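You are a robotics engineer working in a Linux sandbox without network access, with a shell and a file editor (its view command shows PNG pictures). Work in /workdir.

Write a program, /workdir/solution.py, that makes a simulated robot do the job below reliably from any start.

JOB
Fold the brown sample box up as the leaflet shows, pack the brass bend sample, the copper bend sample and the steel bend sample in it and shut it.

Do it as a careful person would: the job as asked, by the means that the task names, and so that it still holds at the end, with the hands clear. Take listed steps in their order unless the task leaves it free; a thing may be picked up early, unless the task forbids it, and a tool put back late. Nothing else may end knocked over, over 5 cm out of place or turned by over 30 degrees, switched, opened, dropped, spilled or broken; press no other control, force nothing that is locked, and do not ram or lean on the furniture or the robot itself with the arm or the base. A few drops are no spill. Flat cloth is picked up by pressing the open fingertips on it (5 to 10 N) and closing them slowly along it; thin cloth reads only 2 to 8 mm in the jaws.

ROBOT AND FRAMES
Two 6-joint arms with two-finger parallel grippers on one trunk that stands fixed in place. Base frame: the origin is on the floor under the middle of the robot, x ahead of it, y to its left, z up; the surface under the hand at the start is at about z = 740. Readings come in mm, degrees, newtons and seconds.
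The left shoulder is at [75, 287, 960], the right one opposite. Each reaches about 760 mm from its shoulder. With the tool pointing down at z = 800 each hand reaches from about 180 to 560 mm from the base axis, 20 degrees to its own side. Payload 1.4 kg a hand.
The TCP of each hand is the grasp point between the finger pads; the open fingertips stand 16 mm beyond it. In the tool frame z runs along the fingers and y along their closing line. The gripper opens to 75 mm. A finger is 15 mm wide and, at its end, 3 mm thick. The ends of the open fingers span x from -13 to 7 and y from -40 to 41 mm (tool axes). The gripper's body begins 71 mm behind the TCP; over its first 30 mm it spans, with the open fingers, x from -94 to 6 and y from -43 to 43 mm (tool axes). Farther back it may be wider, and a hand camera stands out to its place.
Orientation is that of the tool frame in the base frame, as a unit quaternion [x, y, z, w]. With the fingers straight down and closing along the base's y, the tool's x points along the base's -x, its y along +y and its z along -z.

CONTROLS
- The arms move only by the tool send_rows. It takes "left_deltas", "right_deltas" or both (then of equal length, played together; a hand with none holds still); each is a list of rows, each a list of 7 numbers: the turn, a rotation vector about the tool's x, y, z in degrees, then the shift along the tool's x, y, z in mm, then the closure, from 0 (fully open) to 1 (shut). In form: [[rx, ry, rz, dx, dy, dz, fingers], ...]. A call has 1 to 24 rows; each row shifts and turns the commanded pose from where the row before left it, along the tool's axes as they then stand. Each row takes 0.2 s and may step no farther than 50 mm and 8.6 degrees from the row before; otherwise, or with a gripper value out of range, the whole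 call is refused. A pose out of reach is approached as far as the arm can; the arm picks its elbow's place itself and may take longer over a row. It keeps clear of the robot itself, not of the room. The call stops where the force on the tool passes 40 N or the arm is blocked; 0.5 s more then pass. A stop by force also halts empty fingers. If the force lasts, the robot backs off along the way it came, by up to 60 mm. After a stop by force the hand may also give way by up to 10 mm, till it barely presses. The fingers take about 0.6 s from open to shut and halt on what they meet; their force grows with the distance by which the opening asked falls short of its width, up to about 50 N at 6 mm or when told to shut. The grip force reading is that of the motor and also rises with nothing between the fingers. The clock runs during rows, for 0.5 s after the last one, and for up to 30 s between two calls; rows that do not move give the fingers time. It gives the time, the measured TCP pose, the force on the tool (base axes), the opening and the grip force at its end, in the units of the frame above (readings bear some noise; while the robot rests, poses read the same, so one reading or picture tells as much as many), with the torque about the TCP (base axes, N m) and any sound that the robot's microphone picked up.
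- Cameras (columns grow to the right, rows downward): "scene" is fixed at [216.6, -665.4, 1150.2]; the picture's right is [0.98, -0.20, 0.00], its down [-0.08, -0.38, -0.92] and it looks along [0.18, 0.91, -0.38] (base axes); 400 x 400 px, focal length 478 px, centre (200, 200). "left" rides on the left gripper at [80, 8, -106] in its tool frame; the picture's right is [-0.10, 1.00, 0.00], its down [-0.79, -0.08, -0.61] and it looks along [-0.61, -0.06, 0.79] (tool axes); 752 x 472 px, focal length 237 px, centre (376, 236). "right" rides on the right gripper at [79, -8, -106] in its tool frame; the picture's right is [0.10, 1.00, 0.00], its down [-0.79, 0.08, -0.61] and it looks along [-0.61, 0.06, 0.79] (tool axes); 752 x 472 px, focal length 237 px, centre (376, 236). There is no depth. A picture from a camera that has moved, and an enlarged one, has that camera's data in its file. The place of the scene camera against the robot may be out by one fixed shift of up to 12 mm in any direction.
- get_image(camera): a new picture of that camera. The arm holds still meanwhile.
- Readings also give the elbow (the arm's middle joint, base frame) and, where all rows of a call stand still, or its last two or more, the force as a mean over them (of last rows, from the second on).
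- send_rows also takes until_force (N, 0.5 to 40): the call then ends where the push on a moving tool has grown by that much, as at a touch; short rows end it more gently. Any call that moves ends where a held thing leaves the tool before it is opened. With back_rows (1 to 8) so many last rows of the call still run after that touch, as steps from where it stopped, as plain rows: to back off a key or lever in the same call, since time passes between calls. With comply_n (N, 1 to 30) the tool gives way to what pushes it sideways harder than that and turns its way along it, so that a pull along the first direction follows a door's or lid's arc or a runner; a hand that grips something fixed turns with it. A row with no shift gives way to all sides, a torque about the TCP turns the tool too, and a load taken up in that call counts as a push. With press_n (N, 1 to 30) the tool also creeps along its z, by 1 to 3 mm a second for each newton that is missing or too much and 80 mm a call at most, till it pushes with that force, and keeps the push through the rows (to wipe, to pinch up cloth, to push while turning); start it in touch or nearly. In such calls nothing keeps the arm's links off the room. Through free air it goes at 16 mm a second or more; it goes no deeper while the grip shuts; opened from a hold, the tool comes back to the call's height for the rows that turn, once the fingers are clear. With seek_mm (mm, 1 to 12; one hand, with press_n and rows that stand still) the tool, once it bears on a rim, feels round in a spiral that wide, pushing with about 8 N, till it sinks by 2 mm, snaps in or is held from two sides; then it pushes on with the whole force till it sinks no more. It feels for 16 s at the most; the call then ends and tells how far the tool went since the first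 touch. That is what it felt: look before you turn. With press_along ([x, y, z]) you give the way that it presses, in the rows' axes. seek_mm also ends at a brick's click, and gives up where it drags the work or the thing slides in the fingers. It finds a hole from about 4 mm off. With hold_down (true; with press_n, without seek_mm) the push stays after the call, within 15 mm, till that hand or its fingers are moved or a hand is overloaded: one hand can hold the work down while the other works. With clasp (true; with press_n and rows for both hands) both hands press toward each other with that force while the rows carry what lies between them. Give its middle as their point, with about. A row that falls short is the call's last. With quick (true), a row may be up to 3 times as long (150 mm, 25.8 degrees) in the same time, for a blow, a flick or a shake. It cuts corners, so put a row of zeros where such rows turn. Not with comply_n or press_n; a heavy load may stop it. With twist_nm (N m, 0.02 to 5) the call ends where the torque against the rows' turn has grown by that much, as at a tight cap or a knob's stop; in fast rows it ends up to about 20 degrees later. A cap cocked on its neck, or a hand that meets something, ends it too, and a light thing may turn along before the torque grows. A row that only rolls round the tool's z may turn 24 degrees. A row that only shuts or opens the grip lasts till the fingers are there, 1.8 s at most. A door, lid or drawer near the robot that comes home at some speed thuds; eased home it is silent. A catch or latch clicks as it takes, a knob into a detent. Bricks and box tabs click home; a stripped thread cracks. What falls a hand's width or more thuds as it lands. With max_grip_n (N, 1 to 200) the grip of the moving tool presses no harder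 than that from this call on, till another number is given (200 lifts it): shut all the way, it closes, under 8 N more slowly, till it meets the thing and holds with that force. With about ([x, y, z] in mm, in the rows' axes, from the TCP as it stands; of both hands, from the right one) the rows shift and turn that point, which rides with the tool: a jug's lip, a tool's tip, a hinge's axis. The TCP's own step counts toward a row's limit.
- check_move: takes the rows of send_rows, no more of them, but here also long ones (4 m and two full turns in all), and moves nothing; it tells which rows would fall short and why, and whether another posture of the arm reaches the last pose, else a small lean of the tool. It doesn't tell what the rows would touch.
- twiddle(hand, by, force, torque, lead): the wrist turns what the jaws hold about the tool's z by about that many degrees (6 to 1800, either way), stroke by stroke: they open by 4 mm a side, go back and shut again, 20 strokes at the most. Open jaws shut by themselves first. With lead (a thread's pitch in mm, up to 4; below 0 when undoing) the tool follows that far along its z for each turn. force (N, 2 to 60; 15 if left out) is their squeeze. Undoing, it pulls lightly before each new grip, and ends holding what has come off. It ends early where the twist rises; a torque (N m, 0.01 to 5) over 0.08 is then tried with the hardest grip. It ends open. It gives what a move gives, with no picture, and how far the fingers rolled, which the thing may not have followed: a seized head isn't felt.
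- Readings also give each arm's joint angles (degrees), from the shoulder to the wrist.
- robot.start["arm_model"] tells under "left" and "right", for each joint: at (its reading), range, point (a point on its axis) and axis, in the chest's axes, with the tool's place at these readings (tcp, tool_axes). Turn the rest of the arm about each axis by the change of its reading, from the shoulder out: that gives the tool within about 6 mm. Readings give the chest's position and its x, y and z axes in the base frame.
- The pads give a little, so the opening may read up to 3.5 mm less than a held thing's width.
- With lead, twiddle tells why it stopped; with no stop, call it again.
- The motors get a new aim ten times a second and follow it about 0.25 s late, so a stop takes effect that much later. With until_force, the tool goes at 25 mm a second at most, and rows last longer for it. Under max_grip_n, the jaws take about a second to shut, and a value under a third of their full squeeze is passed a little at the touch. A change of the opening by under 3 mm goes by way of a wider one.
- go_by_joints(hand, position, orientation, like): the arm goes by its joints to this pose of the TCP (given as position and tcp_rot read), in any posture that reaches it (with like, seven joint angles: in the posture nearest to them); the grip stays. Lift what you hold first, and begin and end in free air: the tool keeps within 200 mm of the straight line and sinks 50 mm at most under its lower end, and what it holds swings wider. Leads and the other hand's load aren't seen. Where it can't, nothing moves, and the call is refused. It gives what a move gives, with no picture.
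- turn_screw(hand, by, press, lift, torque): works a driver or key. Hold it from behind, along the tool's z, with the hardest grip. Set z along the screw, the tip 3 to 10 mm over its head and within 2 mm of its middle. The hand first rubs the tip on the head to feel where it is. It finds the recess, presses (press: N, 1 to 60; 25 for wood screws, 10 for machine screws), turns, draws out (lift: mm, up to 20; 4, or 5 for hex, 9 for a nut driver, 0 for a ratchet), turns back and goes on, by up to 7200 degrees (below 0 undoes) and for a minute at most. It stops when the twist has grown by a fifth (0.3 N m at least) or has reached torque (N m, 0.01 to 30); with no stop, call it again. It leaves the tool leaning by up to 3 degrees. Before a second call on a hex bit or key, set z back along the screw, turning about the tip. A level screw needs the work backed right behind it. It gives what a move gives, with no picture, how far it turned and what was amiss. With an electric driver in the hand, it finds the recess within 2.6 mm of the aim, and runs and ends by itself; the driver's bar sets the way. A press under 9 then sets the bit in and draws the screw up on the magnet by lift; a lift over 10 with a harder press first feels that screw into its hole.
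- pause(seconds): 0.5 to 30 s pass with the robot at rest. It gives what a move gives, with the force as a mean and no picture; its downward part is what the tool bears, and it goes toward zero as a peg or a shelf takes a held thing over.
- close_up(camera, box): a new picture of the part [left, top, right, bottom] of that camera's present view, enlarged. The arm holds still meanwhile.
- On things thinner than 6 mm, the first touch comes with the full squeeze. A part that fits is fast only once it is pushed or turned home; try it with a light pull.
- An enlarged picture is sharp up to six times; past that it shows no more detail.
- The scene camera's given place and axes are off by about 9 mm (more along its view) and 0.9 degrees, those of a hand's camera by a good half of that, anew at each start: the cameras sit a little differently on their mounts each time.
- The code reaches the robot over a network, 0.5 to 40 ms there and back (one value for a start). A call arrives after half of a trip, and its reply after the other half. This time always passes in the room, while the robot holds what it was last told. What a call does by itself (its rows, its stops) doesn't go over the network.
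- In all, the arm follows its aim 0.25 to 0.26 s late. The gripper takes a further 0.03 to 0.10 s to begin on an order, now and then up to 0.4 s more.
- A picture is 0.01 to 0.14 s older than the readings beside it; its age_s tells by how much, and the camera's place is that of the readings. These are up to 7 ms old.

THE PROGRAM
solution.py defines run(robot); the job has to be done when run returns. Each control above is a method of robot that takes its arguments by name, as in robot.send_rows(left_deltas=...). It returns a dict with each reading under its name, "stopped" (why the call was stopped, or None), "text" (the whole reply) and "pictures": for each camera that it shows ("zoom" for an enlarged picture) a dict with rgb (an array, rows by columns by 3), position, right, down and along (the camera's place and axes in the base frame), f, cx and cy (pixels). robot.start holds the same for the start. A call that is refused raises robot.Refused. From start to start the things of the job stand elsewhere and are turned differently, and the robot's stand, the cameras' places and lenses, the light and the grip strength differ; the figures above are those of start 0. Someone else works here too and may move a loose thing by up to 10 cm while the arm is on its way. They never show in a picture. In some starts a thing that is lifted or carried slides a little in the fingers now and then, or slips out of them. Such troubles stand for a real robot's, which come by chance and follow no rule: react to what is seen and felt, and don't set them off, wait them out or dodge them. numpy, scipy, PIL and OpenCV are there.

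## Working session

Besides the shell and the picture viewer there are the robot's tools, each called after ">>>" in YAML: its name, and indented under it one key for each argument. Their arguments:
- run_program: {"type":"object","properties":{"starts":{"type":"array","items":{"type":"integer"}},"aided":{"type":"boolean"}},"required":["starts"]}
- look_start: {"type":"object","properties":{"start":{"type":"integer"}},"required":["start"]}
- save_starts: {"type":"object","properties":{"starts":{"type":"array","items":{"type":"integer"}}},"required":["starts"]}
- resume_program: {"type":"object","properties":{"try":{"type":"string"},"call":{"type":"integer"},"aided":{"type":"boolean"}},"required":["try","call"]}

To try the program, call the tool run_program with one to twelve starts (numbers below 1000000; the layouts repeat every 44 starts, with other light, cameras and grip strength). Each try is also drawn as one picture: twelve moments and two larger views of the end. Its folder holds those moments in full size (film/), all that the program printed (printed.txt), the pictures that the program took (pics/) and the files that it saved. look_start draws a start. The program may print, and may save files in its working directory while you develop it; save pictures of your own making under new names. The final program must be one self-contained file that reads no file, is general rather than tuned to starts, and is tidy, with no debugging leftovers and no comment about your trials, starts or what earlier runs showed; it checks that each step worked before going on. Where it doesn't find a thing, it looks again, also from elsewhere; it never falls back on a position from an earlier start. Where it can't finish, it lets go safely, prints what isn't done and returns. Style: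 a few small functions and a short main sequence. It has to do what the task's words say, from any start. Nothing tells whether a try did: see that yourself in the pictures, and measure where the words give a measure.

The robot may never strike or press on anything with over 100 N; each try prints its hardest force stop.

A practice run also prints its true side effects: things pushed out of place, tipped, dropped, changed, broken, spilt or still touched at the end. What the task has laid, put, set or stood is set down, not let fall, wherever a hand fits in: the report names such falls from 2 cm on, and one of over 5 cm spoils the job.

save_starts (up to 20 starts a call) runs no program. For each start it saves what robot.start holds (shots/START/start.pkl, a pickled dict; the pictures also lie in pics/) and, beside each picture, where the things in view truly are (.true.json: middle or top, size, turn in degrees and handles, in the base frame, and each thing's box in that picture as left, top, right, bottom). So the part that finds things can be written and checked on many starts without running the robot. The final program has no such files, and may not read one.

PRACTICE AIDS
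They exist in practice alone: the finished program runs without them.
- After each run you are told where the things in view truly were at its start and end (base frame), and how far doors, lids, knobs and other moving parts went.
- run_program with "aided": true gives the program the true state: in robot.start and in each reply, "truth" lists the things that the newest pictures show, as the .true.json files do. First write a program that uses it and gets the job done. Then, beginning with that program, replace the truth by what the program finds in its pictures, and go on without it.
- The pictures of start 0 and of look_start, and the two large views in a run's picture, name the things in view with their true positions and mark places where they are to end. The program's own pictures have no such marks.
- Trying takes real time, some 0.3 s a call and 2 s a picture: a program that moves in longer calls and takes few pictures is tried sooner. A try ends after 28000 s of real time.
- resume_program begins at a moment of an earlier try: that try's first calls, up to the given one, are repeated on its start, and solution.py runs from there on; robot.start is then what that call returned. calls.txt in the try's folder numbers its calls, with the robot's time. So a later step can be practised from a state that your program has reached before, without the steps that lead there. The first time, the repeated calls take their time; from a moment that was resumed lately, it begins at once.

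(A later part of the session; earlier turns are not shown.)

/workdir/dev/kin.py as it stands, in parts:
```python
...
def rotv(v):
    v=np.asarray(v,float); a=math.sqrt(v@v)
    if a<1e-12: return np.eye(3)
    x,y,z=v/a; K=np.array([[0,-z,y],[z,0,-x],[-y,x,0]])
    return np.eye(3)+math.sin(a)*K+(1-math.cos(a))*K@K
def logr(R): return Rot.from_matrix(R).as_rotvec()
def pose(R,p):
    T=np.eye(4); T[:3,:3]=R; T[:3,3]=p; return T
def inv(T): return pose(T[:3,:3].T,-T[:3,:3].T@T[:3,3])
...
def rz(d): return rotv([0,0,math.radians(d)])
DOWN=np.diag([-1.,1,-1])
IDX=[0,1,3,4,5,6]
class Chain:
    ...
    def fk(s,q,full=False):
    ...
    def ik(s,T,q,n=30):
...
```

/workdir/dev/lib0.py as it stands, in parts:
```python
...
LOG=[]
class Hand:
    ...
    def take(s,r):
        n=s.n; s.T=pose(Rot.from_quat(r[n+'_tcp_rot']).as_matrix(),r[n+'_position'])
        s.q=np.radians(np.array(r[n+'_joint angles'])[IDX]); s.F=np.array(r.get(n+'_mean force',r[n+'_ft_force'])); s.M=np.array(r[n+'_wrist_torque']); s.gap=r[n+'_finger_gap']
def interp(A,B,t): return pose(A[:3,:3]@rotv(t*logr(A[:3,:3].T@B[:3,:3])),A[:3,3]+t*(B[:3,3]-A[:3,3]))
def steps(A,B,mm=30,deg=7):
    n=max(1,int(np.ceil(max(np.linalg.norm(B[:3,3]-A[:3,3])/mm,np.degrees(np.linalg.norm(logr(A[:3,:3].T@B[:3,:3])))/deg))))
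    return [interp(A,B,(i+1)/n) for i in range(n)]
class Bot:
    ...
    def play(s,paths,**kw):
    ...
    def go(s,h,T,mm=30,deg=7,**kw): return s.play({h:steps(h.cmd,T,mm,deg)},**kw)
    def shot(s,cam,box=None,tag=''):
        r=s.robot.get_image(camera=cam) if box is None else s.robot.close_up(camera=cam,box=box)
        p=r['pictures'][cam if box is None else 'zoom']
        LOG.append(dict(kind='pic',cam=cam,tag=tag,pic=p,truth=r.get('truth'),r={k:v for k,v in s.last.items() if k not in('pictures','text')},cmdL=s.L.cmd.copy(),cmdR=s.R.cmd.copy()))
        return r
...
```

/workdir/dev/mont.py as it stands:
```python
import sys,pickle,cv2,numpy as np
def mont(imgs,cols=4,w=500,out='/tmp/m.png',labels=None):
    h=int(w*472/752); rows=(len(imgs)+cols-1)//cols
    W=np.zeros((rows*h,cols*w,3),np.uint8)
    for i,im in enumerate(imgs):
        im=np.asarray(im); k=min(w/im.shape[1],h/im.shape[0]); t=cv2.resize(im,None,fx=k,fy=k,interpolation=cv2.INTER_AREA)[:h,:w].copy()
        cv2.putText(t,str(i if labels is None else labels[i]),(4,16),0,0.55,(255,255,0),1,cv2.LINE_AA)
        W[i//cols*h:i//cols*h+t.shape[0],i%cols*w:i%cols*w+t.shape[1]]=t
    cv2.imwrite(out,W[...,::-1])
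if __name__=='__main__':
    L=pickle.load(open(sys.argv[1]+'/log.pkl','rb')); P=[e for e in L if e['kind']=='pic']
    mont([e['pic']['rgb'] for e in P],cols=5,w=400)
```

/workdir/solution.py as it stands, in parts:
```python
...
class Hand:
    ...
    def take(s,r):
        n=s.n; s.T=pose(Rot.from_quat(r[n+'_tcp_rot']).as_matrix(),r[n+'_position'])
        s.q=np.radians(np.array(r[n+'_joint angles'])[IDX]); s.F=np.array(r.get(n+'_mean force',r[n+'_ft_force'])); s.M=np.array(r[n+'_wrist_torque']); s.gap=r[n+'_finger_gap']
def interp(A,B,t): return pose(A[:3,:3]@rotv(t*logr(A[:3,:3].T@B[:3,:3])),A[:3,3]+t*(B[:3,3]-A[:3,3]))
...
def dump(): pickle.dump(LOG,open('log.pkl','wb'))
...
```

View /tmp/m2.png

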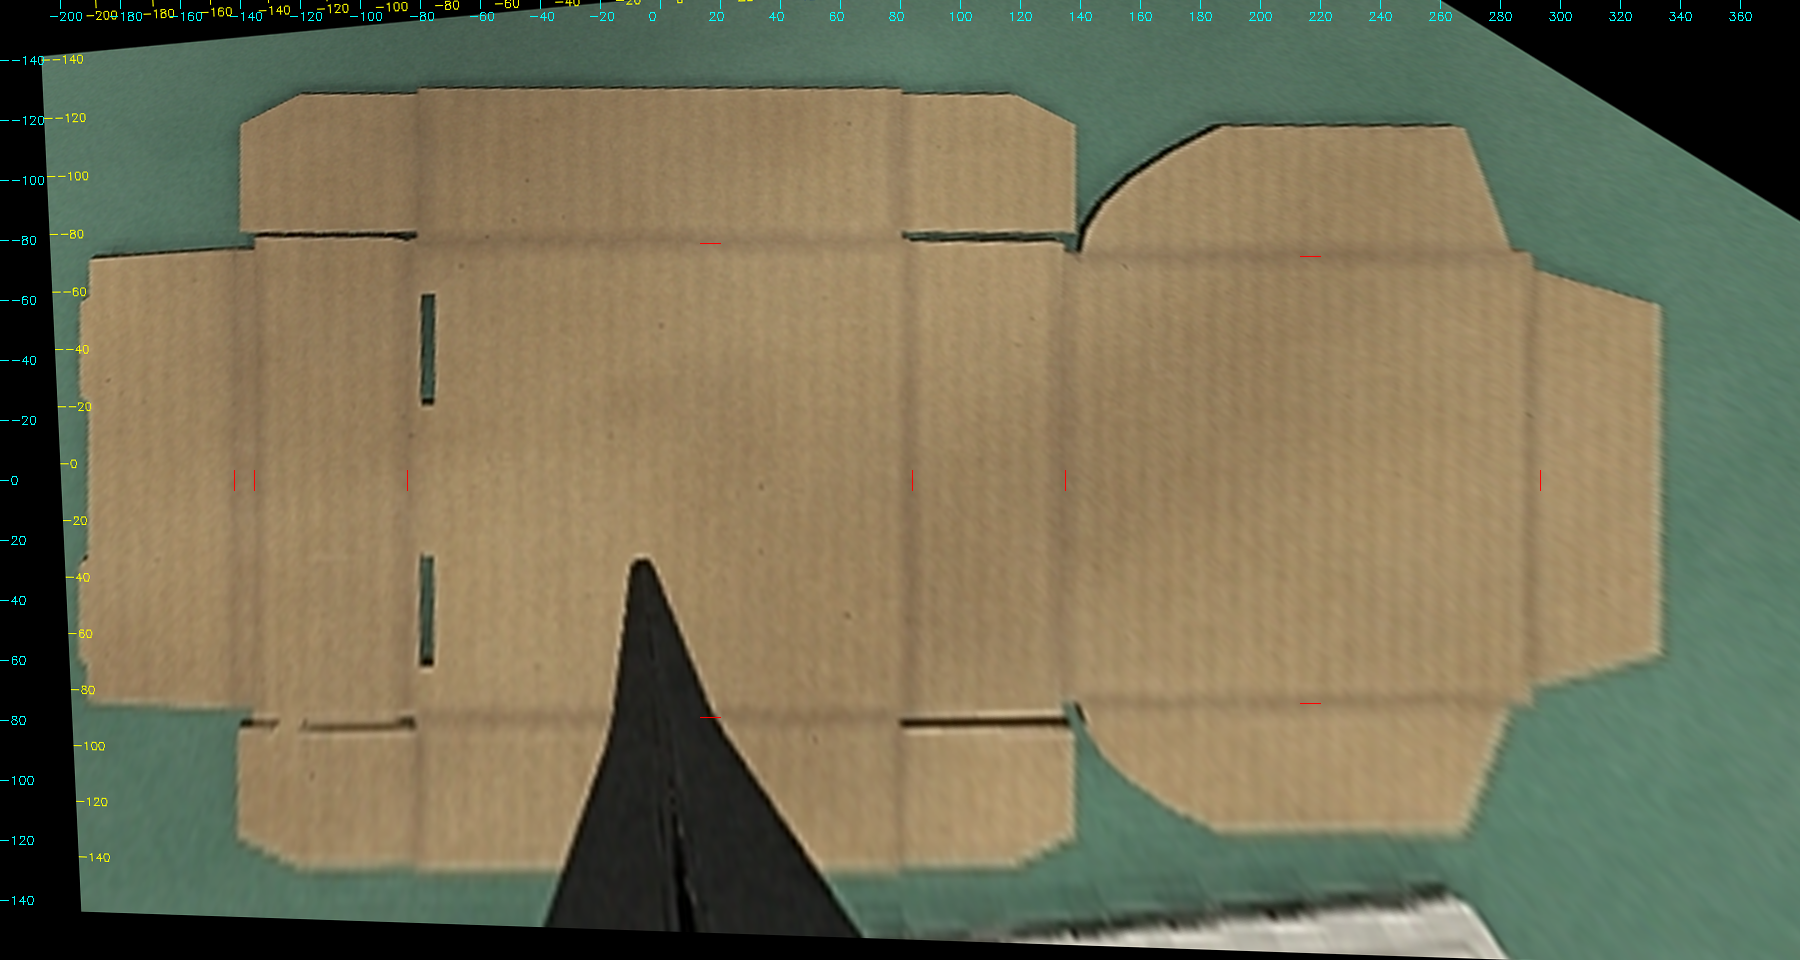

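```bash
cd /workdir
cat > dev/vis0.py <<'E'
import cv2
from scipy.ndimage import map_coordinates
HALF=[(0,-190.5),(27,-190.5),(28,-193.5),(59,-193.5),(60,-190.5),(74,-190.5),(77,-142),None,
      (82.5,-140),(118.5,-140),(128.5,-120),(128.5,-80.6),None,(130.4,-80.6),(130.4,80.6),None,(128.5,80.6),(128.5,118.5),(118.5,138.5),(82.5,138.5),None,
      (80,140.5),(90,145),(100,155),(110,172),(118,188),(118,269),(76,285),None,(70,292),(58.5,335),(0,335),None,
      (25.5,-75),(62,-75),None,(62,-80),(25.5,-80)]
def edge_points(half,step=5):
    P=[];N=[];S=[]
    for i,(a,b) in enumerate(zip(half,half[1:])):
        if a is None or b is None: continue
        a=np.array(a,float);b=np.array(b,float);d=b-a;l=np.linalg.norm(d)
        if l<6: continue
        n=max(1,int((l-4)/step))
        for t in (np.arange(n)+.5)/n:
            p=a+d/l*(2+t*(l-4)); nn=np.array([d[1],-d[0]])/l
            for sg in(1,-1): P.append([sg*p[0],p[1],3]);N.append([sg*nn[0],nn[1],0]);S.append((i,t))
    return np.array(P),np.array(N),np.array(S)
def camT(p):
    U,_,V=np.linalg.svd(np.array([p['right'],p['down'],p['along']]).T); return pose(U@V,p['position'])
def proj(p,M,X):
    Y=X@M[:3,:3].T+M[:3,3]; z=np.maximum(Y[...,2],1e-3)
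    return np.stack([p['cx']-.5+p['f']*Y[...,0]/z,p['cy']-.5+p['f']*Y[...,1]/z],-1),Y
def tanness(rgb):
    f=cv2.GaussianBlur(rgb.astype(np.float32),(0,0),0.7); r,g,b=f[...,0],f[...,1],f[...,2]
    return f
def measure(p,f,M,P,N,rng):
    x,Y=proj(p,M,P); x2,_=proj(p,M,P+np.cross([0,0,1],N)); x3,_=proj(p,M,P+N)
    t=x2-x; n=np.stack([t[:,1],-t[:,0]],1); n/=np.linalg.norm(n,axis=1)[:,None]+1e-9; n*=np.sign(((x3-x)*n).sum(1))[:,None]
    s=np.arange(-rng-4,rng+4.1,0.5); Q=x[:,None]+n[:,None]*s[None,:,None]
    c=np.stack([map_coordinates(f[...,k],[Q[...,1],Q[...,0]],order=1,mode='nearest') for k in range(3)],-1)
    a,b=c[:,:-12],c[:,12:]   # 3 px inside / outside
    R=c[...,0]; g=(R[:,4:-8]-R[:,8:-4])/(a[...,0]+10)
    tan=(a[...,0]>1.06*a[...,1])&(a[...,0]<1.6*a[...,1])&(a[...,1]>1.12*a[...,2])&(a[...,0]>70)
    b2=c[:,9:-3]
    out=(b[...,1]>1.08*b[...,0])&(b[...,1]>55)|((b2[...,1]>1.05*b2[...,0])&(b2[...,1]>55))
    sc=np.where(tan&out,g,0); k=sc.argmax(1).clip(1,sc.shape[1]-2); i=np.arange(len(P))
    den=g[i,k-1]-2*g[i,k]+g[i,k+1]; sub=np.where(den<-1e-6,0.5*(g[i,k-1]-g[i,k+1])/np.minimum(den,-1e-6),0).clip(-1,1)
    d=s[6:-6][k]+0.5*sub; H,W=f.shape[:2]
    ok=(sc[i,k]>0.08)&(Y[:,2]>20)&(x[:,0]>3)&(x[:,0]<W-4)&(x[:,1]>3)&(x[:,1]<H-4)
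    return x+n*d[:,None],n,ok
def fit(p,M,P,N,rngs=(40,30,20,12,8,5,3,3),prior=None):
    f=tanness(p['rgb'])
    for rng in rngs:
        z,n,ok=measure(p,f,M,P,N,rng)
        for it in range(4):
            x,Y=proj(p,M,P); r=((z-x)*n).sum(1); zz=np.maximum(Y[:,2],1)
            g=p['f']*np.stack([n[:,0]/zz,n[:,1]/zz,-(n[:,0]*Y[:,0]+n[:,1]*Y[:,1])/zz**2],1)
            J=np.hstack([g,np.cross(Y,g)]); w=ok/(1+(r/(0.3+rng/6))**2)
            d=np.linalg.solve(J.T@(J*w[:,None])+np.diag([.01]*3+[300]*3)*rng/10,J.T@(w*r))
            M=pose(rotv(d[3:]),d[:3])@M
    return M,z,n,ok,r
E
cat > /tmp/a.py <<'E'
import pickle,sys
exec(open('dev/kin.py').read()); exec(open('dev/vis0.py').read())
sys.path.insert(0,'dev'); from mont import mont
np.set_printoptions(precision=1,suppress=True,linewidth=200)
L=pickle.load(open('runs/005_start13/log.pkl','rb')); PP=[e for e in L if e['kind']=='pic']
Tb=pose(rz(-9.2),[410.3,108,740])
P,N,S=edge_points(HALF); ims=[]; res=[]
for i,e in enumerate(PP):
    if e['cam']=='scene': continue
    p=e['pic']; C=camT(p); M,z,n,ok,r=fit(p,inv(C)@Tb,P,N)
    Ct=Tb@inv(M); h=e['cam']; T=pose(Rot.from_quat(e['r'][h+'_tcp_rot']).as_matrix(),e['r'][h+'_position'])
    Tt=Ct@inv(C)@T; good=ok&(abs(r)<1.5)
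    print(i,h[0],np.array(e['r'][h+'_joint angles'])[IDX],'dp',Tt[:3,3]-T[:3,3],'dR',np.degrees(logr(Tt[:3,:3]@T[:3,:3].T)),'tool',np.degrees(logr(T[:3,:3].T@Tt[:3,:3])),good.sum(),ok.sum(),'%.2f'%r[good].std())
    im=p['rgb'].copy(); x,Y=proj(p,M,P)
    for a,g,y in zip(x,good,Y):
        if y[2]>20: cv2.circle(im,(int(a[0]+.5),int(a[1]+.5)),2,(0,0,255) if g else (255,0,0),-1)
    ims.append(im); res.append((p,M))
pickle.dump(res,open('/tmp/res.pkl','wb'))
mont(ims[7:19]+ims[21:25],cols=4,w=450)
E
python3 /tmp/a.py
```

```text
0 l [44.3 16.9 90.3 72.3 90.7 43.6] dp [-1.   5.4  1.1] dR [ 3.2 -0.3  1.5] tool [-3.3 -0.2 -1.5] 235 236 0.20
1 l [29.9 41.6 63.5 86.3 83.6 29.4] dp [-0.6  3.2  5.3] dR [3.1 0.2 1.2] tool [-2.7  0.2 -1.9] 236 236 0.24
2 l [29.9 41.6 63.5 86.3 83.6 29.4] dp [-0.2  2.9  5. ] dR [3.2 0.3 1.2] tool [-2.8  0.3 -1.9] 111 111 0.24
3 l [29.9 41.6 63.5 86.3 83.6 29.4] dp [-1.   4.   5.1] dR [2.9 0.1 1.2] tool [-2.6  0.1 -1.9] 133 133 0.41
4 l [11.5 32.  81.3 82.8 86.2 12.3] dp [-2.2 -1.4  6.1] dR [2.2 1.1 1.3] tool [-1.8  1.1 -1.8] 233 233 0.30
5 l [11.5 32.  81.3 82.8 86.2 12.3] dp [-1.2 -2.4  6.2] dR [2.4 1.4 1.4] tool [-1.9  1.4 -2. ] 109 109 0.32
6 l [11.5 32.  81.3 82.8 86.2 12.3] dp [-2.8 -1.5  6.1] dR [2.2 1.  1.2] tool [-1.8  0.9 -1.8] 177 189 0.38
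7 l [ 37.5  18.8 107.7  44.4  97.   34.8] dp [-4.1  5.5  0.9] dR [2.8 1.  1.4] tool [-2.9  1.1 -0.8] 247 247 0.26
8 l [ 36.7  24.8 111.2  32.4  98.1  35.8] dp [-3.3  4.2  2. ] dR [2.6 0.8 1.6] tool [-2.9  0.8 -0.9] 223 223 0.24
9 l [ 49.6  25.  115.8  28.6 100.2  46.6] dp [1.3 8.2 0.7] dR [3.1 0.2 1.4] tool [-3.3  0.2 -0.6] 205 205 0.19
10 l [ 19.   27.4 103.6  33.   95.7  19.7] dp [-3.8  0.2  1.3] dR [1.9 1.6 2.3] tool [-2.5  1.5 -1.6] 158 158 0.30
11 l [ 45.   27.4 113.3  29.6  99.5 -14.3] dp [-1.3 10.6  1.3] dR [2.7 0.  1.9] tool [-1.6  2.6 -1.3] 131 132 0.36
12 l [ 50.   25.6 119.2  26.7 100.7 -58.6] dp [ 3.7 16.   3.5] dR [2.5 0.1 2.2] tool [ 1.   2.7 -1.6] 114 114 0.24
13 l [ 34.4  12.9 140.7  -4.   70.4 -56. ] dp [-0.2 15.6 -5.7] dR [2.5 1.9 1.8] tool [ 1.   2.9 -2. ] 114 114 0.17
14 l [ 50.8  13.9 145.1 -17.9 124.9  36.1] dp [ 2.4  6.4 -4.7] dR [2.  0.4 1.8] tool [-2.6  0.5  0.4] 183 187 0.43
15 l [ 48.5  46.7  84.1  64.8 124.1  57.2] dp [4.4 0.4 3. ] dR [ 2.1 -1.6  0.6] tool [-2.2 -1.3 -0.8] 220 223 0.29
16 l [ 23.6  19.3 134.1   0.6  66.9  26. ] dp [-3.1  5.  -2.3] dR [3.  2.5 2.2] tool [-3.5  1.4 -2.5] 167 167 0.24
17 l [ 35.2  18.  125.3  21.8  97.1  76.8] dp [2.1 3.3 0.4] dR [2.4 0.9 1.8] tool [-2.6 -1.3 -1.1] 179 182 0.30
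18 l [ 37.9  18.  109.6  40.2  98.4  39.2] dp [-1.5  5.5  0.1] dR [2.5 0.6 2.2] tool [-3.   0.4 -1.5] 253 253 0.22
19 l [ 37.9  18.  109.5  41.2  98.6  37.2] dp [-1.8  5.9  0.3] dR [2.6 0.6 1.9] tool [-3.   0.6 -1.2] 265 265 0.28
20 l [ 37.9  18.  109.5  41.2  98.6  37.2] dp [1.8 5.2 0.8] dR [2.7 1.1 2. ] tool [-3.1  1.1 -1.2] 98 98 0.30
22 r [45.9 51.8 46.9 79.2 89.5 45.1] dp [ 4.4 -2.9 -0.6] dR [-2.9 -0.7 -0.3] tool [ 2.9 -0.7  0.2] 249 251 0.28
23 r [46.1 56.2 62.4 61.7 89.6 45.8] dp [ 3.8 -5.   0.4] dR [-3.3 -0.2 -0.2] tool [ 3.3 -0.2  0.3] 187 187 0.29
24 r [48.1 67.3 41.8 69.8 89.6 -9. ] dp [ 2.  -4.4  1.2] dR [-3.  -0.6 -0.8] tool [2.2 2.2 0.8] 119 119 0.38
25 r [ 42.5  42.2  96.5  19.3  66.9 -40.2] dp [-4.4 -8.  -1.9] dR [-3.5  0.2 -0.9] tool [0.5 3.5 0.9] 150 150 0.17
26 r [35.4 45.1 92.1 19.7 62.9 37.9] dp [ 1.2 -4.1 -1.7] dR [-3.2  0.4 -0. ] tool [3.2 0.5 0.2] 183 183 0.26
27 r [45.8 47.  80.9 50.9 88.8 17. ] dp [ 3.2 -4.2  0.9] dR [-2.9 -0.4 -0.5] tool [2.7 1.  0.5] 175 175 0.22
28 r [45.8 52.7 44.8 81.5 89.5 45.5] dp [ 3.6 -3.  -1.1] dR [-3.1 -0.5 -0.4] tool [ 3.1 -0.5  0.3] 251 254 0.24
```

```bash
cd /workdir; cat > /tmp/b.py <<'E'
import pickle,sys
exec(open('dev/kin.py').read()); exec(open('dev/vis0.py').read())
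from scipy.optimize import least_squares
np.set_printoptions(precision=2,suppress=True,linewidth=200)
L=pickle.load(open('runs/005_start13/log.pkl','rb')); PP=[e for e in L if e['kind']=='pic' and e['cam']!='scene']
res=pickle.load(open('/tmp/res.pkl','rb'))
Tb=pose(rz(-9.2),[410.3,108,740])
for h in('left','right'):
    ch=Chain(L[0]['start']['arm_model'][h]); D=[]
    for e,(p,M) in zip(PP,res):
        if e['cam']!=h or p['f']>240: continue
        T=pose(Rot.from_quat(e['r'][h+'_tcp_rot']).as_matrix(),e['r'][h+'_position']); X=inv(T)@camT(p)
        q=np.radians(np.array(e['r'][h+'_joint angles'])[IDX]); D.append((q,T,X,Tb@inv(M),e['cmd'+h[0].upper()]))
    print(h,'mount',D[0][2][:3,3],D[-1][2][:3,3],np.degrees(logr(D[0][2][:3,:3])))
    def f(x,mode):
        out=[]
        for q,T,X,Ct,cmd in D:
            F,J,Pj,A=ch.fk(q,True)
            g=np.array([np.cross(A[j],(F@[-44,0,-100,1])[:3]-Pj[j])[2] for j in range(6)])/300
            dq=np.radians(x[:6]+(x[12:18]*g if mode>0 else 0))
            Tt=ch.fk(q+dq)@inv(F)@T
            if mode>1: Tt=pose(rotv(np.radians(x[21:24])),x[18:21])@Tt
            Tm=Ct@inv(X@pose(rotv(np.radians(x[9:12])),x[6:9]))
            out.append(np.r_[Tm[:3,3]-Tt[:3,3],np.degrees(logr(Tm[:3,:3]@Tt[:3,:3].T))*3])
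        return np.r_[np.ravel(out),x[:6]*.2,x[6:9]*.1,x[9:12]*.5,x[12:18]*.3,x[18:]*.3]
    for mode in(0,1,2):
        s=least_squares(f,np.zeros(24),args=(mode,)); r=s.fun[:6*len(D)].reshape(-1,6)/[1,1,1,3,3,3]
        print(mode,s.x,'\n  rms',r.std(0))
        if mode==1: print(r)
E
python3 /tmp/b.py
```

```text
left mount [  80.12    7.75 -105.8 ] [  80.17    7.48 -105.91] [-28.32 -31.41  91.75]
0 [-0.54  1.18 -1.53  2.57  2.15  0.12 -6.08 -0.98 -4.51 -0.01  0.4  -0.86  0.    0.    0.    0.    0.    0.    0.    0.    0.    0.    0.    0.  ] 
  rms [1.84 2.64 1.05 0.31 0.47 0.29]
1 [-0.6   2.26 -2.84  2.58  1.98  0.57 -5.27 -2.25 -3.55  0.08  0.2  -0.33  0.    1.16 -1.48 -3.05  1.86 -0.    0.    0.    0.    0.    0.    0.  ] 
  rms [1.24 2.43 0.79 0.35 0.23 0.31]
[[-0.12  1.23 -1.45  0.48 -0.37 -0.04]
 [ 0.95 -1.06  0.22  0.62 -0.08  0.09]
 [ 0.59 -5.09  0.07 -0.09  0.11  0.3 ]
 [-1.83  0.27 -0.45  0.06  0.46 -0.43]
 [-1.55 -0.76  1.25  0.01  0.26 -0.27]
 [ 0.7   4.43  0.24  0.46  0.27 -0.46]
 [ 1.99 -5.71  0.71 -0.33  0.04  0.28]
 [ 1.07  0.47 -1.07 -0.02 -0.05  0.09]
 [ 2.09  2.36 -0.24 -0.27  0.34  0.38]
 [ 1.78  1.6   1.28 -0.24  0.02 -0.45]
 [ 2.62  1.29  0.94 -0.52 -0.15 -0.71]
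 [ 0.74 -1.23  0.25  0.19 -0.29 -0.15]
 [-0.64  1.01 -0.31  0.68  0.35  0.12]
 [-0.8   0.37  1.04 -0.23  0.09 -0.21]
 [ 0.63  0.2  -0.56 -0.22 -0.08  0.25]
 [ 0.48  0.58 -0.53 -0.09 -0.01  0.06]]
2 [-4.79  0.12 -0.29  2.31  1.62  1.62 -4.22 -2.65 -3.38 -0.09  0.31 -0.22 -0.   -0.26 -0.88 -2.89 -4.25 -0.    1.88  1.45 -1.12 -0.24 -1.1  -5.18] 
  rms [0.93 0.91 0.77 0.18 0.21 0.28]
right mount [  79.75   -7.12 -105.55] [  79.42   -7.72 -105.94] [-30.33 -27.8   81.08]
0 [ 0.14  0.38  0.17  0.85  2.66  0.46  3.21  6.28 -1.19  0.57  0.08  0.01  0.    0.    0.    0.    0.    0.    0.    0.    0.    0.    0.    0.  ] 
  rms [1.37 0.68 0.7  0.25 0.28 0.4 ]
1 [ 0.04  0.56  0.14  1.02  2.57  0.38  3.42  5.02 -0.87  0.57 -0.04 -0.14  0.    0.06  0.47 -3.2   3.61 -0.01  0.    0.    0.    0.    0.    0.  ] 
  rms [0.94 0.67 0.59 0.22 0.29 0.37]
[[ 0.11  0.98 -0.31 -0.02 -0.34  0.01]
 [-0.44 -0.95  0.87 -0.41  0.24 -0.03]
 [ 1.83 -0.2  -0.15  0.18  0.27 -0.53]
 [-0.81 -0.1  -0.4  -0.15  0.32  0.18]
 [-0.23  0.59  0.91 -0.27 -0.46  0.75]
 [ 1.18 -0.46  0.24  0.23  0.1  -0.26]
 [-0.78  0.85 -0.71 -0.28 -0.07 -0.09]]
2 [-3.71  0.38  0.2   0.9   1.67  0.1   2.98  2.36  1.89  0.22  0.06 -0.09 -0.    0.04 -1.09 -2.78  1.16 -0.01  1.48 -1.91  0.28 -0.18 -1.06  3.41] 
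  rms [0.66 0.19 0.39 0.18 0.2  0.36]
```

```bash
cd /workdir; cat > dev/e2.py <<'E'
def reach(h,path,q,margin=4):
    m=np.radians(margin)
    for T in path:
        q,e=h.ch.ik(T,q)
        if e>0.5 or (q<h.ch.lim[:,0]+m).any() or (q>h.ch.lim[:,1]-m).any(): return None
        if (T@[80,0,-106,1])[2]<800 or (T@[80,0,-106,1])[0]<200 or (T@[-94,0,-71,1])[2]<790: return None
    return q
def run(robot):
    B=Bot(robot); L,R=B.L,B.R
    LOG.append(dict(kind='start',start=robot.start))
    b=[t for t in robot.start['truth'] if t['name']=='brown sample box'][0]
    Tb=pose(rz(b['yaw']),b['centre']); rng=np.random.default_rng(1)
    try:
        if abs(b['centre'][0]-410)<2:
            B.go(L,pose(DOWN,[320,300,950]))
            sc=robot.start['pictures']['scene']
            for Rm,g in((rz(-20),0),(rz(70),0),(rz(70),1),(rz(25),1)):
                R.grip=g; B.go(R,pose(Rm@DOWN,[340,-60,800])); B.play({R:[R.cmd]*3})
                Y=np.array([sc['right'],sc['down'],sc['along']])@((R.T@[-15,0,-55,1])[:3]-sc['position']); c=200+sc['f']*Y[:2]/Y[2]
                B.shot('scene',[int(c[0]-85),int(c[1]-85),int(c[0]+85),int(c[1]+85)],'hand'); B.shot('left')
            R.grip=0; B.go(R,pose(DOWN,[300,-100,920]))
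        for h,o,sg in((L,R,1),(R,L,-1)):
            B.go(o,pose(DOWN,[300,-sg*330,960])); B.go(h,pose(DOWN,[340,sg*60,900])); n=0
            while n<40:
                p=(Tb@[rng.uniform(-130,60),rng.uniform(-140,140),rng.uniform(45,130),1])[:3]
                t=np.radians(rng.uniform(-30,30,2)); T=pose(rotv([t[0],t[1],0])@rz(sg*rng.uniform(-130,40))@DOWN,p)
                path=steps(h.cmd,T,30,8)
                if len(path)>9 or reach(h,path,h.q) is None: continue
                B.play({h:path+[T]*2}); B.shot(h.n); n+=1
    finally: dump()
E
cat dev/kin.py dev/lib0.py dev/e2.py > solution.py
```

```text
(no output)
```

>>> run_program:
  starts: [13,1]
  aided: true

```text
start 13: the program ran to its end; ended at 212 s after 182 calls; force stops 0; side effects: none; picture: runs/006_start13/film.png
truly, at the start (base frame, mm): brown sample box middle [410.0, 108.0, 742.0], turned -9.0 degrees; brass bend sample middle [328.0, -221.0, 749.0], turned 119.0 degrees; brown sample box inside top [411.0, 110.0, 743.0], turned -9.0 degrees; copper bend sample middle [410.0, -242.0, 749.0], turned 131.0 degrees; steel bend sample middle [470.0, -155.0, 749.0], turned -16.0 degrees; brown sample box left front ear middle [289.0, 16.0, 742.0], turned to 0.0 degrees (shut 90.0, open 0.0); brown sample box left side middle [307.0, 125.0, 742.0], turned to -0.0 degrees (shut 90.0, open 0.0); brown sample box front wall middle [393.0, 0.0, 742.0], turned to 0.0 degrees (shut 90.0, open 0.0); brown sample box wall top middle [388.0, -29.0, 742.0], turned to 0.0 degrees (shut 90.0, open 0.0); brown sample box inner wall middle [383.0, -57.0, 742.0], turned to 0.0 degrees (shut 90.0, open 0.0); brown sample box left back ear middle [325.0, 233.0, 742.0],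 turned to -0.0 degrees (shut 90.0, open 0.0); brown sample box back wall middle [428.0, 216.0, 742.0], turned to -0.1 degrees (shut 90.0, open 0.0); brown sample box right front ear middle [496.0, -17.0, 742.0], turned to 0.0 degrees (shut 90.0, open 0.0); brown sample box right side middle [514.0, 91.0, 742.0], turned to -0.0 degrees (shut 90.0, open 0.0); brown sample box left lid wing middle [353.0, 338.0, 741.0], turned to 0.0 degrees (shut 90.0, open 0.0); brown sample box right back ear middle [531.0, 199.0, 742.0], turned to -0.0 degrees (shut 90.0, open 0.0)
truly, at the end (base frame, mm): brown sample box middle [410.0, 108.0, 742.0], turned -9.0 degrees; brass bend sample middle [328.0, -221.0, 749.0], turned 119.0 degrees; brown sample box inside top [411.0, 110.0, 743.0], turned -9.0 degrees; copper bend sample middle [410.0, -242.0, 749.0], turned 131.0 degrees; steel bend sample middle [470.0, -155.0, 749.0], turned -16.0 degrees; brown sample box left front ear middle [289.0, 16.0, 742.0], turned to 0.0 degrees (shut 90.0, open 0.0); brown sample box front wall middle [393.0, 0.0, 742.0], turned to 0.0 degrees (shut 90.0, open 0.0); brown sample box wall top middle [388.0, -29.0, 742.0], turned to 0.0 degrees (shut 90.0, open 0.0); brown sample box inner wall middle [383.0, -57.0, 742.0], turned to 0.0 degrees (shut 90.0, open 0.0); brown sample box left side middle [307.0, 125.0, 742.0], turned to -0.0 degrees (shut 90.0, open 0.0); brown sample box right front ear middle [496.0, -17.0, 742.0], turned to 0.0 degrees (shut 90.0, open 0.0); brown sample box right side middle [514.0, 91.0, 742.0], turned to -0.0 degrees (shut 90.0, open 0.0); brown sample box left lid wing middle [353.0, 338.0, 741.0], turned to 0.0 degrees (shut 90.0, open 0.0); brown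 sample box left back ear middle [325.0, 233.0, 742.0], turned to -0.0 degrees (shut 90.0, open 0.0); brown sample box back wall middle [428.0, 216.0, 742.0], turned to -0.1 degrees (shut 90.0, open 0.0); brown sample box lid middle [445.0, 320.0, 741.0], turned to 0.1 degrees (shut 90.0, open 0.0)
truly, parts that move: brown sample box left front ear turns from 90 (shut) to 0 (open) degrees: 0 at the start, 0 to 0 on the way, 0 at the end; brown sample box left side turns from 90 (shut) to 0 (open) degrees: -0 at the start, -0 to -0 on the way, -0 at the end; brown sample box front wall turns from 90 (shut) to 0 (open) degrees: 0 at the start, 0 to 0 on the way, 0 at the end; brown sample box wall top turns from 90 (shut) to 0 (open) degrees: 0 at the start, 0 to 0 on the way, 0 at the end; brown sample box inner wall turns from 90 (shut) to 0 (open) degrees: 0 at the start, 0 to 0 on the way, 0 at the end; brown sample box left back ear turns from 90 (shut) to 0 (open) degrees: -0 at the start, -0 to -0 on the way, -0 at the end; brown sample box back wall turns from 90 (shut) to 0 (open) degrees: -0.1 at the start, -0.1 to -0.1 on the way, -0.1 at the end; brown sample box right front ear turns from 90 (shut) to 0 (open) degrees: 0 at the start, 0 to 0 on the way, 0 at the end

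start 1: the program ran to its end; ended at 190 s after 164 calls; force stops 0; side effects: none; picture: runs/006_start1/film.png
truly, at the start (base frame, mm): brown sample box middle [368.0, 141.0, 742.0], turned -18.0 degrees; brass bend sample middle [394.0, -108.0, 749.0], turned 69.0 degrees; brown sample box inside top [368.0, 142.0, 743.0], turned -18.0 degrees; copper bend sample middle [444.0, -214.0, 749.0], turned 174.0 degrees; steel bend sample middle [549.0, -111.0, 749.0], turned 128.0 degrees; brown sample box left side middle [268.0, 173.0, 742.0], turned to -0.0 degrees (shut 90.0, open 0.0); brown sample box front wall middle [334.0, 36.0, 742.0], turned to 0.0 degrees (shut 90.0, open 0.0); brown sample box left front ear middle [234.0, 68.0, 742.0], turned to 0.0 degrees (shut 90.0, open 0.0); brown sample box wall top middle [325.0, 9.0, 742.0], turned to 0.0 degrees (shut 90.0, open 0.0); brown sample box inner wall middle [316.0, -18.0, 742.0], turned to 0.0 degrees (shut 90.0, open 0.0); brown sample box back wall middle [401.0, 245.0, 742.0], turned to -0.1 degrees (shut 90.0, open 0.0); brown sample box right side middle [467.0, 109.0, 742.0], turned to -0.0 degrees (shut 90.0, open 0.0); brown sample box left back ear middle [302.0, 277.0, 742.0], turned to -0.0 degrees (shut 90.0, open 0.0); brown sample box right front ear middle [433.0, 4.0, 742.0], turned to 0.0 degrees (shut 90.0, open 0.0); brown sample box right back ear middle [500.0, 213.0, 742.0], turned to -0.0 degrees (shut 90.0, open 0.0); brown sample box lid middle [433.0, 345.0, 741.0], turned to 0.1 degrees (shut 90.0, open 0.0)
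truly, at the end (base frame, mm): brown sample box middle [369.0, 142.0, 742.0], turned -18.0 degrees; brass bend sample middle [394.0, -108.0, 749.0], turned 69.0 degrees; brown sample box inside top [369.0, 143.0, 743.0], turned -18.0 degrees; copper bend sample middle [444.0, -214.0, 749.0], turned 174.0 degrees; steel bend sample middle [549.0, -111.0, 749.0], turned 128.0 degrees; brown sample box left side middle [269.0, 174.0, 741.0], turned to -0.0 degrees (shut 90.0, open 0.0); brown sample box left front ear middle [235.0, 69.0, 742.0], turned to 0.2 degrees (shut 90.0, open 0.0); brown sample box front wall middle [335.0, 37.0, 742.0], turned to 0.1 degrees (shut 90.0, open 0.0); brown sample box left back ear middle [303.0, 278.0, 742.0], turned to 0.0 degrees (shut 90.0, open 0.0); brown sample box wall top middle [326.0, 10.0, 742.0], turned to 0.0 degrees (shut 90.0, open 0.0); brown sample box back wall middle [402.0, 246.0, 741.0], turned to -0.0 degrees (shut 90.0, open 0.0); brown sample box inner wall middle [317.0, -17.0, 742.0], turned to 0.0 degrees (shut 90.0, open 0.0); brown sample box right side middle [468.0, 110.0, 742.0], turned to 0.0 degrees (shut 90.0, open 0.0); brown sample box right front ear middle [434.0, 5.0, 742.0], turned to 0.1 degrees (shut 90.0, open 0.0); brown sample box right back ear middle [502.0, 214.0, 742.0], turned to 0.0 degrees (shut 90.0, open 0.0); brown sample box left lid wing middle [346.0, 378.0, 742.0], turned to 0.0 degrees (shut 90.0, open 0.0)
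truly, parts that move: brown sample box left side turns from 90 (shut) to 0 (open) degrees: -0 at the start, -0 to -0 on the way, -0 at the end; brown sample box front wall turns from 90 (shut) to 0 (open) degrees: 0 at the start, 0 to 0.1 on the way, 0.1 at the end; brown sample box left front ear turns from 90 (shut) to 0 (open) degrees: 0 at the start, 0 to 0.2 on the way, 0.2 at the end; brown sample box wall top turns from 90 (shut) to 0 (open) degrees: 0 at the start, 0 to 0 on the way, 0 at the end; brown sample box inner wall turns from 90 (shut) to 0 (open) degrees: 0 at the start, 0 to 0 on the way, 0 at the end; brown sample box back wall turns from 90 (shut) to 0 (open) degrees: -0.1 at the start, -0.1 to -0 on the way, -0 at the end; brown sample box right side turns from 90 (shut) to 0 (open) degrees: -0 at the start, -0 to -0 on the way, 0 at the end; brown sample box left back ear turns from 90 (shut) to 0 (open) degrees: -0 at the start, -0 to -0 on the way, 0 at the end
```

```bash
cd /workdir; ls runs; python3 - <<'E'
import pickle,sys,cv2,numpy as np,glob
L=pickle.load(open(glob.glob('runs/006_start13/log.pkl')[0],'rb')); P=[e for e in L if e['kind']=='pic' and e['tag']=='hand']
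g=lambda im:(255*(cv2.resize(im,(700,700),interpolation=cv2.INTER_CUBIC)/255)**0.55).astype(np.uint8)
cv2.imwrite('/tmp/m.png',np.vstack([np.hstack([g(e['pic']['rgb']) for e in P[i:i+2]]) for i in(0,2)])[...,::-1])
E
```

```text
002_start0
003_start11
004_start13
005_start13
006_start1
006_start13
```

View /tmp/m.png

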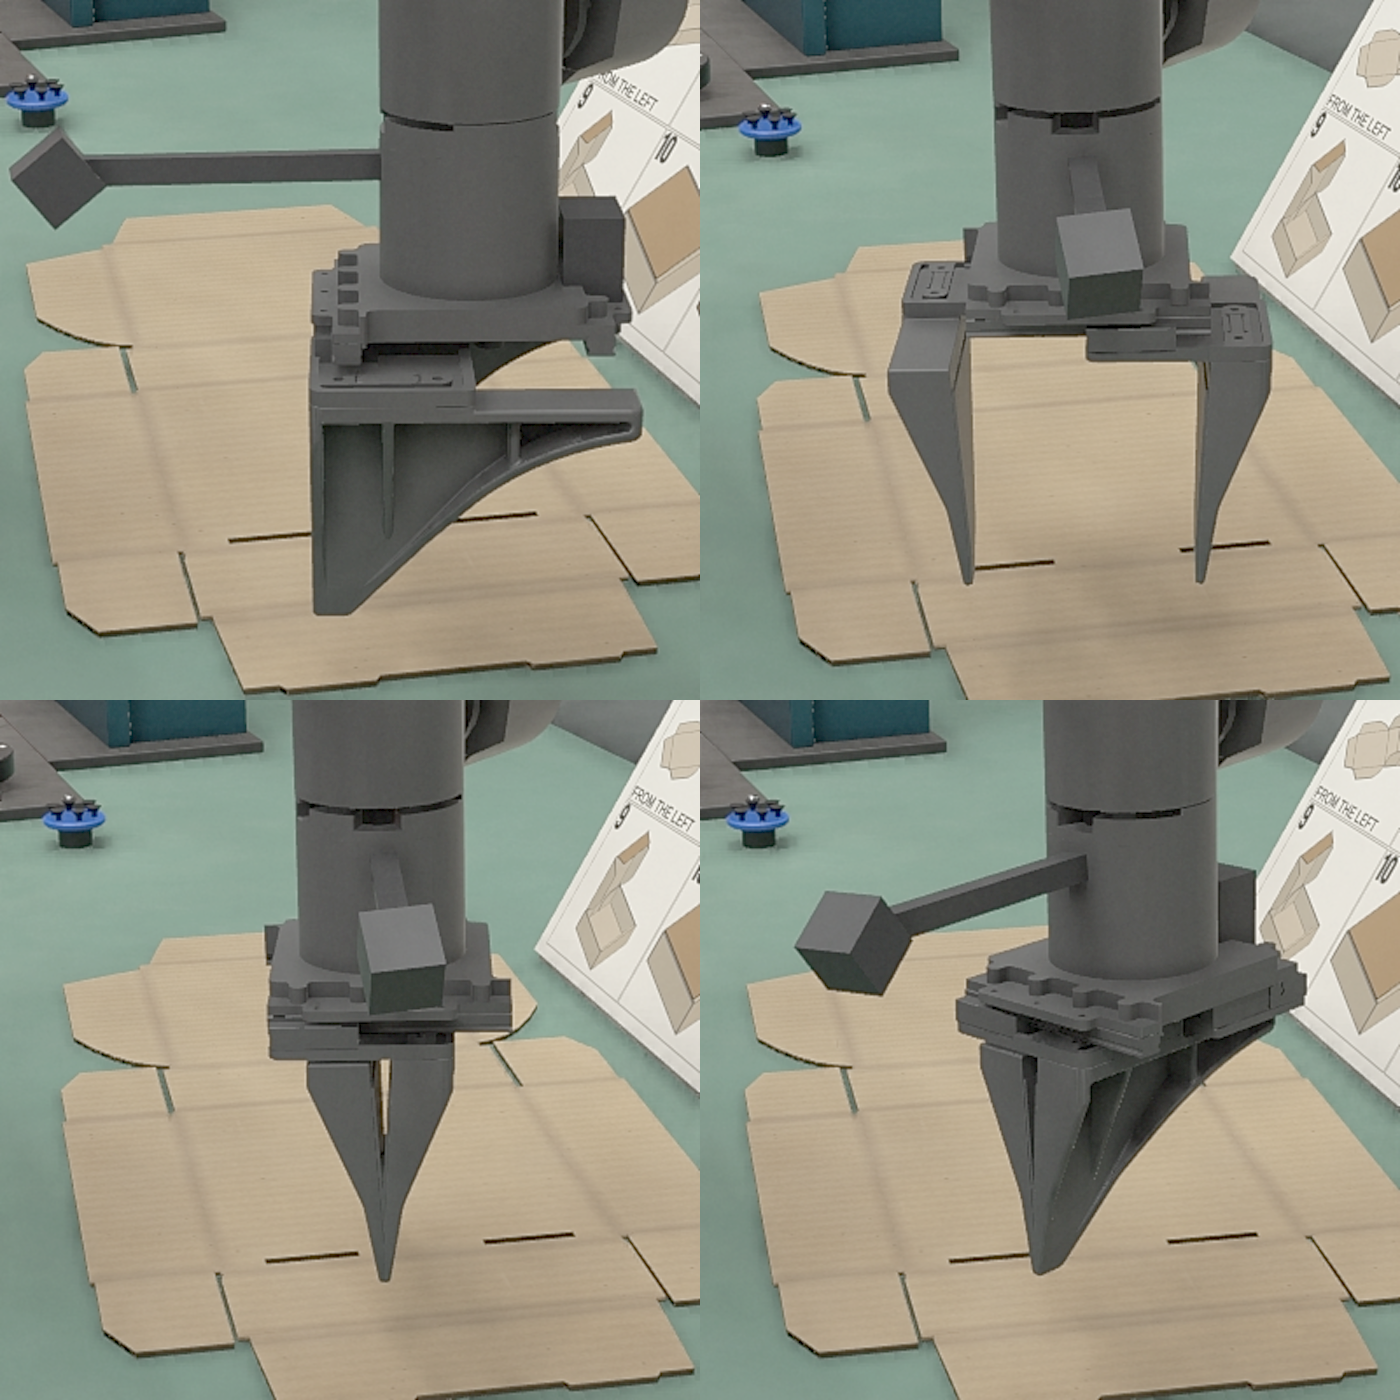

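```bash
cd /workdir
cat > dev/calprep.py <<'E'
import pickle,sys
exec(open('dev/kin.py').read()); exec(open('dev/vis0.py').read())
for run in sys.argv[1:]:
    L=pickle.load(open(run+'/log.pkl','rb')); st=L[0]['start']
    T={t['name']:t for t in st['truth']}; b=T['brown sample box']
    ks=[n for n in T if 'pivot' in T[n]]
    loc={'back wall':(0,109.8),'front wall':(0,-109.8),'inner wall':(0,-167.1),'left back ear':(-104.4,109.2),'left front ear':(-104.4,-110.1),'right back ear':(104.4,109.2),'right front ear':(104.4,-110.1),'left side':(-104.7,0),'right side':(104.7,0),'lid':(0,214.3),'wall top':(0,-138.6)}
    A=np.array([loc[n[17:]] for n in ks if n[17:] in loc]); Bp=np.array([T[n]['centre'][:2] for n in ks if n[17:] in loc])
    a=A-A.mean(0); c=Bp-Bp.mean(0); yaw=np.degrees(np.arctan2((a[:,0]*c[:,1]-a[:,1]*c[:,0]).sum(),(a*c).sum()))
    Tb=pose(rz(yaw),[*(Bp.mean(0)-rz(yaw)[:2,:2]@A.mean(0)),740]); P,N,S=edge_points(HALF); D=[]; last={}
    for i,e in enumerate(L):
        if e['kind']!='pic' or e['cam']=='scene': continue
        p=e['pic']; h=e['cam']; C=camT(p); M,z,n,ok,r=fit(p,inv(C)@Tb,P,N); good=ok&(abs(r)<1.5)
        r_=e['r']; Tr=pose(Rot.from_quat(r_[h+'_tcp_rot']).as_matrix(),r_[h+'_position']); q=np.radians(np.array(r_[h+'_joint angles'])[IDX])
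        if good.sum()>70 and good.sum()>0.9*ok.sum():
            D.append(dict(h=h,q=q,qprev=last.get(h,q),T=Tr,C=C,Ct=Tb@inv(M),cmd=e['cmd'+h[0].upper()],F=r_.get(h+'_mean force',r_[h+'_ft_force']),Mo=r_[h+'_wrist_torque'],P=P[good],z=z[good],n=n[good],p={k:p[k] for k in('f','cx','cy')},box=[t for t in e['truth'] if t['name']=='brown sample box']))
        last[h]=q
    print(run,yaw,Tb[:3,3],len(D))
    pickle.dump((st['arm_model'],Tb,D),open('/tmp/cal_%s.pkl'%run.split('_')[-1],'wb'))
E
python3 dev/calprep.py runs/006_start13 runs/006_start1
cat > /tmp/b.py <<'E'
import pickle,sys
exec(open('dev/kin.py').read()); exec(open('dev/vis0.py').read())
from scipy.optimize import least_squares
np.set_printoptions(precision=2,suppress=True,linewidth=200)
for run in('start13','start1'):
  am,Tb,DD=pickle.load(open('/tmp/cal_%s.pkl'%run,'rb'))
  for h in('left','right'):
    ch=Chain(am[h]); D=[d for d in DD if d['h']==h]
    for d in D:
        F,J,Pj,A=ch.fk(d['q'],True); d['fix']=inv(F)@d['T']
        d['g']=np.array([np.cross(A[j],(F@[-44,0,-100,1])[:3]-Pj[j])[2] for j in range(6)])/300
        d['s']=np.tanh((d['q']-d['qprev'])/0.03)
    def f(x,use):
        x=x*use; out=[]
        for d in D:
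            q=d['q']; dq=np.radians(x[:6]+x[12:18]*d['g']+x[24:30]*d['s']+x[30:36]*(q-ch.q0))
            Tt=ch.fk(q+dq)@d['fix']; b=ch.p[0]
            Tt=pose(rotv(np.radians(x[21:24])),x[18:21]+b)@pose(np.eye(3),-b)@Tt
            Tm=d['Ct']@inv(inv(d['T'])@d['C']@pose(rotv(np.radians(x[9:12])),x[6:9]))
            out.append(np.r_[Tm[:3,3]-Tt[:3,3],np.degrees(logr(Tm[:3,:3]@Tt[:3,:3].T))*3])
        return np.r_[np.ravel(out),x*.1]
    for name,blocks in(('off',[]),('grav',[2]),('base',[3]),('play',[4]),('scale',[5]),('grav+base',[2,3]),('g+b+p',[2,3,4]),('all',[2,3,4,5])):
        use=np.zeros(36); use[:12]=1
        for k in blocks: use[6*k:6*k+6]=1
        use[23]=0
        s=least_squares(f,np.zeros(36),args=(use,)); r=s.fun[:6*len(D)].reshape(-1,6)/[1,1,1,3,3,3]
        print(run,h,name.ljust(10),'rms',r.std(0))
        if name=='g+b+p' : print((s.x*use).reshape(6,6)[:5])
E
python3 /tmp/b.py
```

```text
runs/006_start13 -9.287593670921817 [410.36274656 108.04688858 740.        ] 84
runs/006_start1 -17.854752756913726 [367.41596266 140.88283569 740.        ] 80
start13 left off        rms [2.06 3.38 1.72 0.41 0.44 0.2 ]
start13 left grav       rms [1.52 3.32 1.27 0.41 0.39 0.2 ]
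start13 left base       rms [1.03 0.97 0.6  0.29 0.34 0.18]
start13 left play       rms [1.5  2.93 1.48 0.39 0.46 0.24]
start13 left scale      rms [1.59 1.63 1.08 0.42 0.45 0.49]
start13 left grav+base  rms [1.02 0.86 0.5  0.14 0.26 0.18]
start13 left g+b+p      rms [0.87 0.7  0.44 0.1  0.26 0.17]
[[ 0.28 -0.78  0.88  2.74  1.24  3.12]
 [ 0.47 -0.15 -5.69 -0.13 -0.61  1.26]
 [ 0.   -0.82  0.46 -1.8  -2.93 -0.  ]
 [12.21 -2.14 -7.52 -0.34 -1.46  0.  ]
 [-0.13 -0.09 -0.04 -0.09 -0.09 -0.07]]
start13 left all        rms [0.86 0.67 0.43 0.1  0.25 0.16]
start13 right off        rms [1.34 2.3  1.67 0.25 0.39 0.33]
start13 right grav       rms [0.96 2.07 1.59 0.32 0.23 0.33]
start13 right base       rms [0.95 1.34 0.76 0.24 0.31 0.18]
start13 right play       rms [1.18 1.65 1.57 0.24 0.36 0.29]
start13 right scale      rms [1.23 1.47 1.59 0.31 0.24 0.35]
start13 right grav+base  rms [0.89 1.14 0.74 0.18 0.18 0.18]
start13 right g+b+p      rms [0.77 0.82 0.63 0.15 0.18 0.1 ]
[[ 0.51  2.06 -0.09  0.77  1.05  0.55]
 [ 4.07  3.68 -0.89  0.07 -0.44  0.06]
 [ 0.    0.12 -0.27 -2.46 -2.14 -0.03]
 [ 6.08 -1.85  3.27 -0.03 -1.57 -0.  ]
 [-0.15 -0.07 -0.02  0.01 -0.07 -0.04]]
start13 right all        rms [0.83 0.68 0.55 0.13 0.18 0.1 ]
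start1 left off        rms [1.28 2.83 1.21 0.41 0.42 0.2 ]
start1 left grav       rms [1.05 2.62 1.05 0.47 0.36 0.21]
start1 left base       rms [0.85 1.3  0.76 0.32 0.29 0.19]
start1 left play       rms [1.24 2.81 1.1  0.38 0.37 0.19]
start1 left scale      rms [1.33 1.71 1.03 0.38 0.38 0.36]
start1 left grav+base  rms [0.8  1.23 0.74 0.17 0.23 0.19]
start1 left g+b+p      rms [0.73 0.81 0.73 0.16 0.22 0.1 ]
[[  0.04  -0.65   0.19  -2.78   0.4    0.92]
 [  1.32   1.55   0.25  -0.35  -0.04   0.35]
 [  0.    -0.67   0.21  -1.39  -3.42  -0.01]
 [-12.31  -0.69  -2.81  -0.11  -0.86   0.  ]
 [ -0.2   -0.04  -0.01  -0.1   -0.07  -0.07]]
start1 left all        rms [0.74 0.76 0.7  0.15 0.22 0.11]
start1 right off        rms [1.31 1.18 1.08 0.26 0.3  0.27]
start1 right grav       rms [1.16 1.   1.11 0.22 0.2  0.26]
start1 right base       rms [1.12 1.12 0.68 0.23 0.29 0.22]
start1 right play       rms [1.27 0.84 1.05 0.24 0.27 0.22]
start1 right scale      rms [1.21 0.81 1.16 0.21 0.19 0.25]
start1 right grav+base  rms [1.05 0.85 0.73 0.16 0.18 0.22]
start1 right g+b+p      rms [0.89 0.65 0.57 0.14 0.17 0.14]
[[-0.31  1.2  -0.5   0.23 -1.22  4.38]
 [ 2.67  2.09  6.67 -0.04  0.59 -0.18]
 [ 0.   -0.07 -0.45 -2.25 -1.86  0.04]
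 [ 2.41 -4.39  3.06 -0.08 -0.85 -0.  ]
 [-0.12 -0.09 -0.02  0.01 -0.09 -0.07]]
start1 right all        rms [0.9  0.62 0.56 0.13 0.17 0.14]
```

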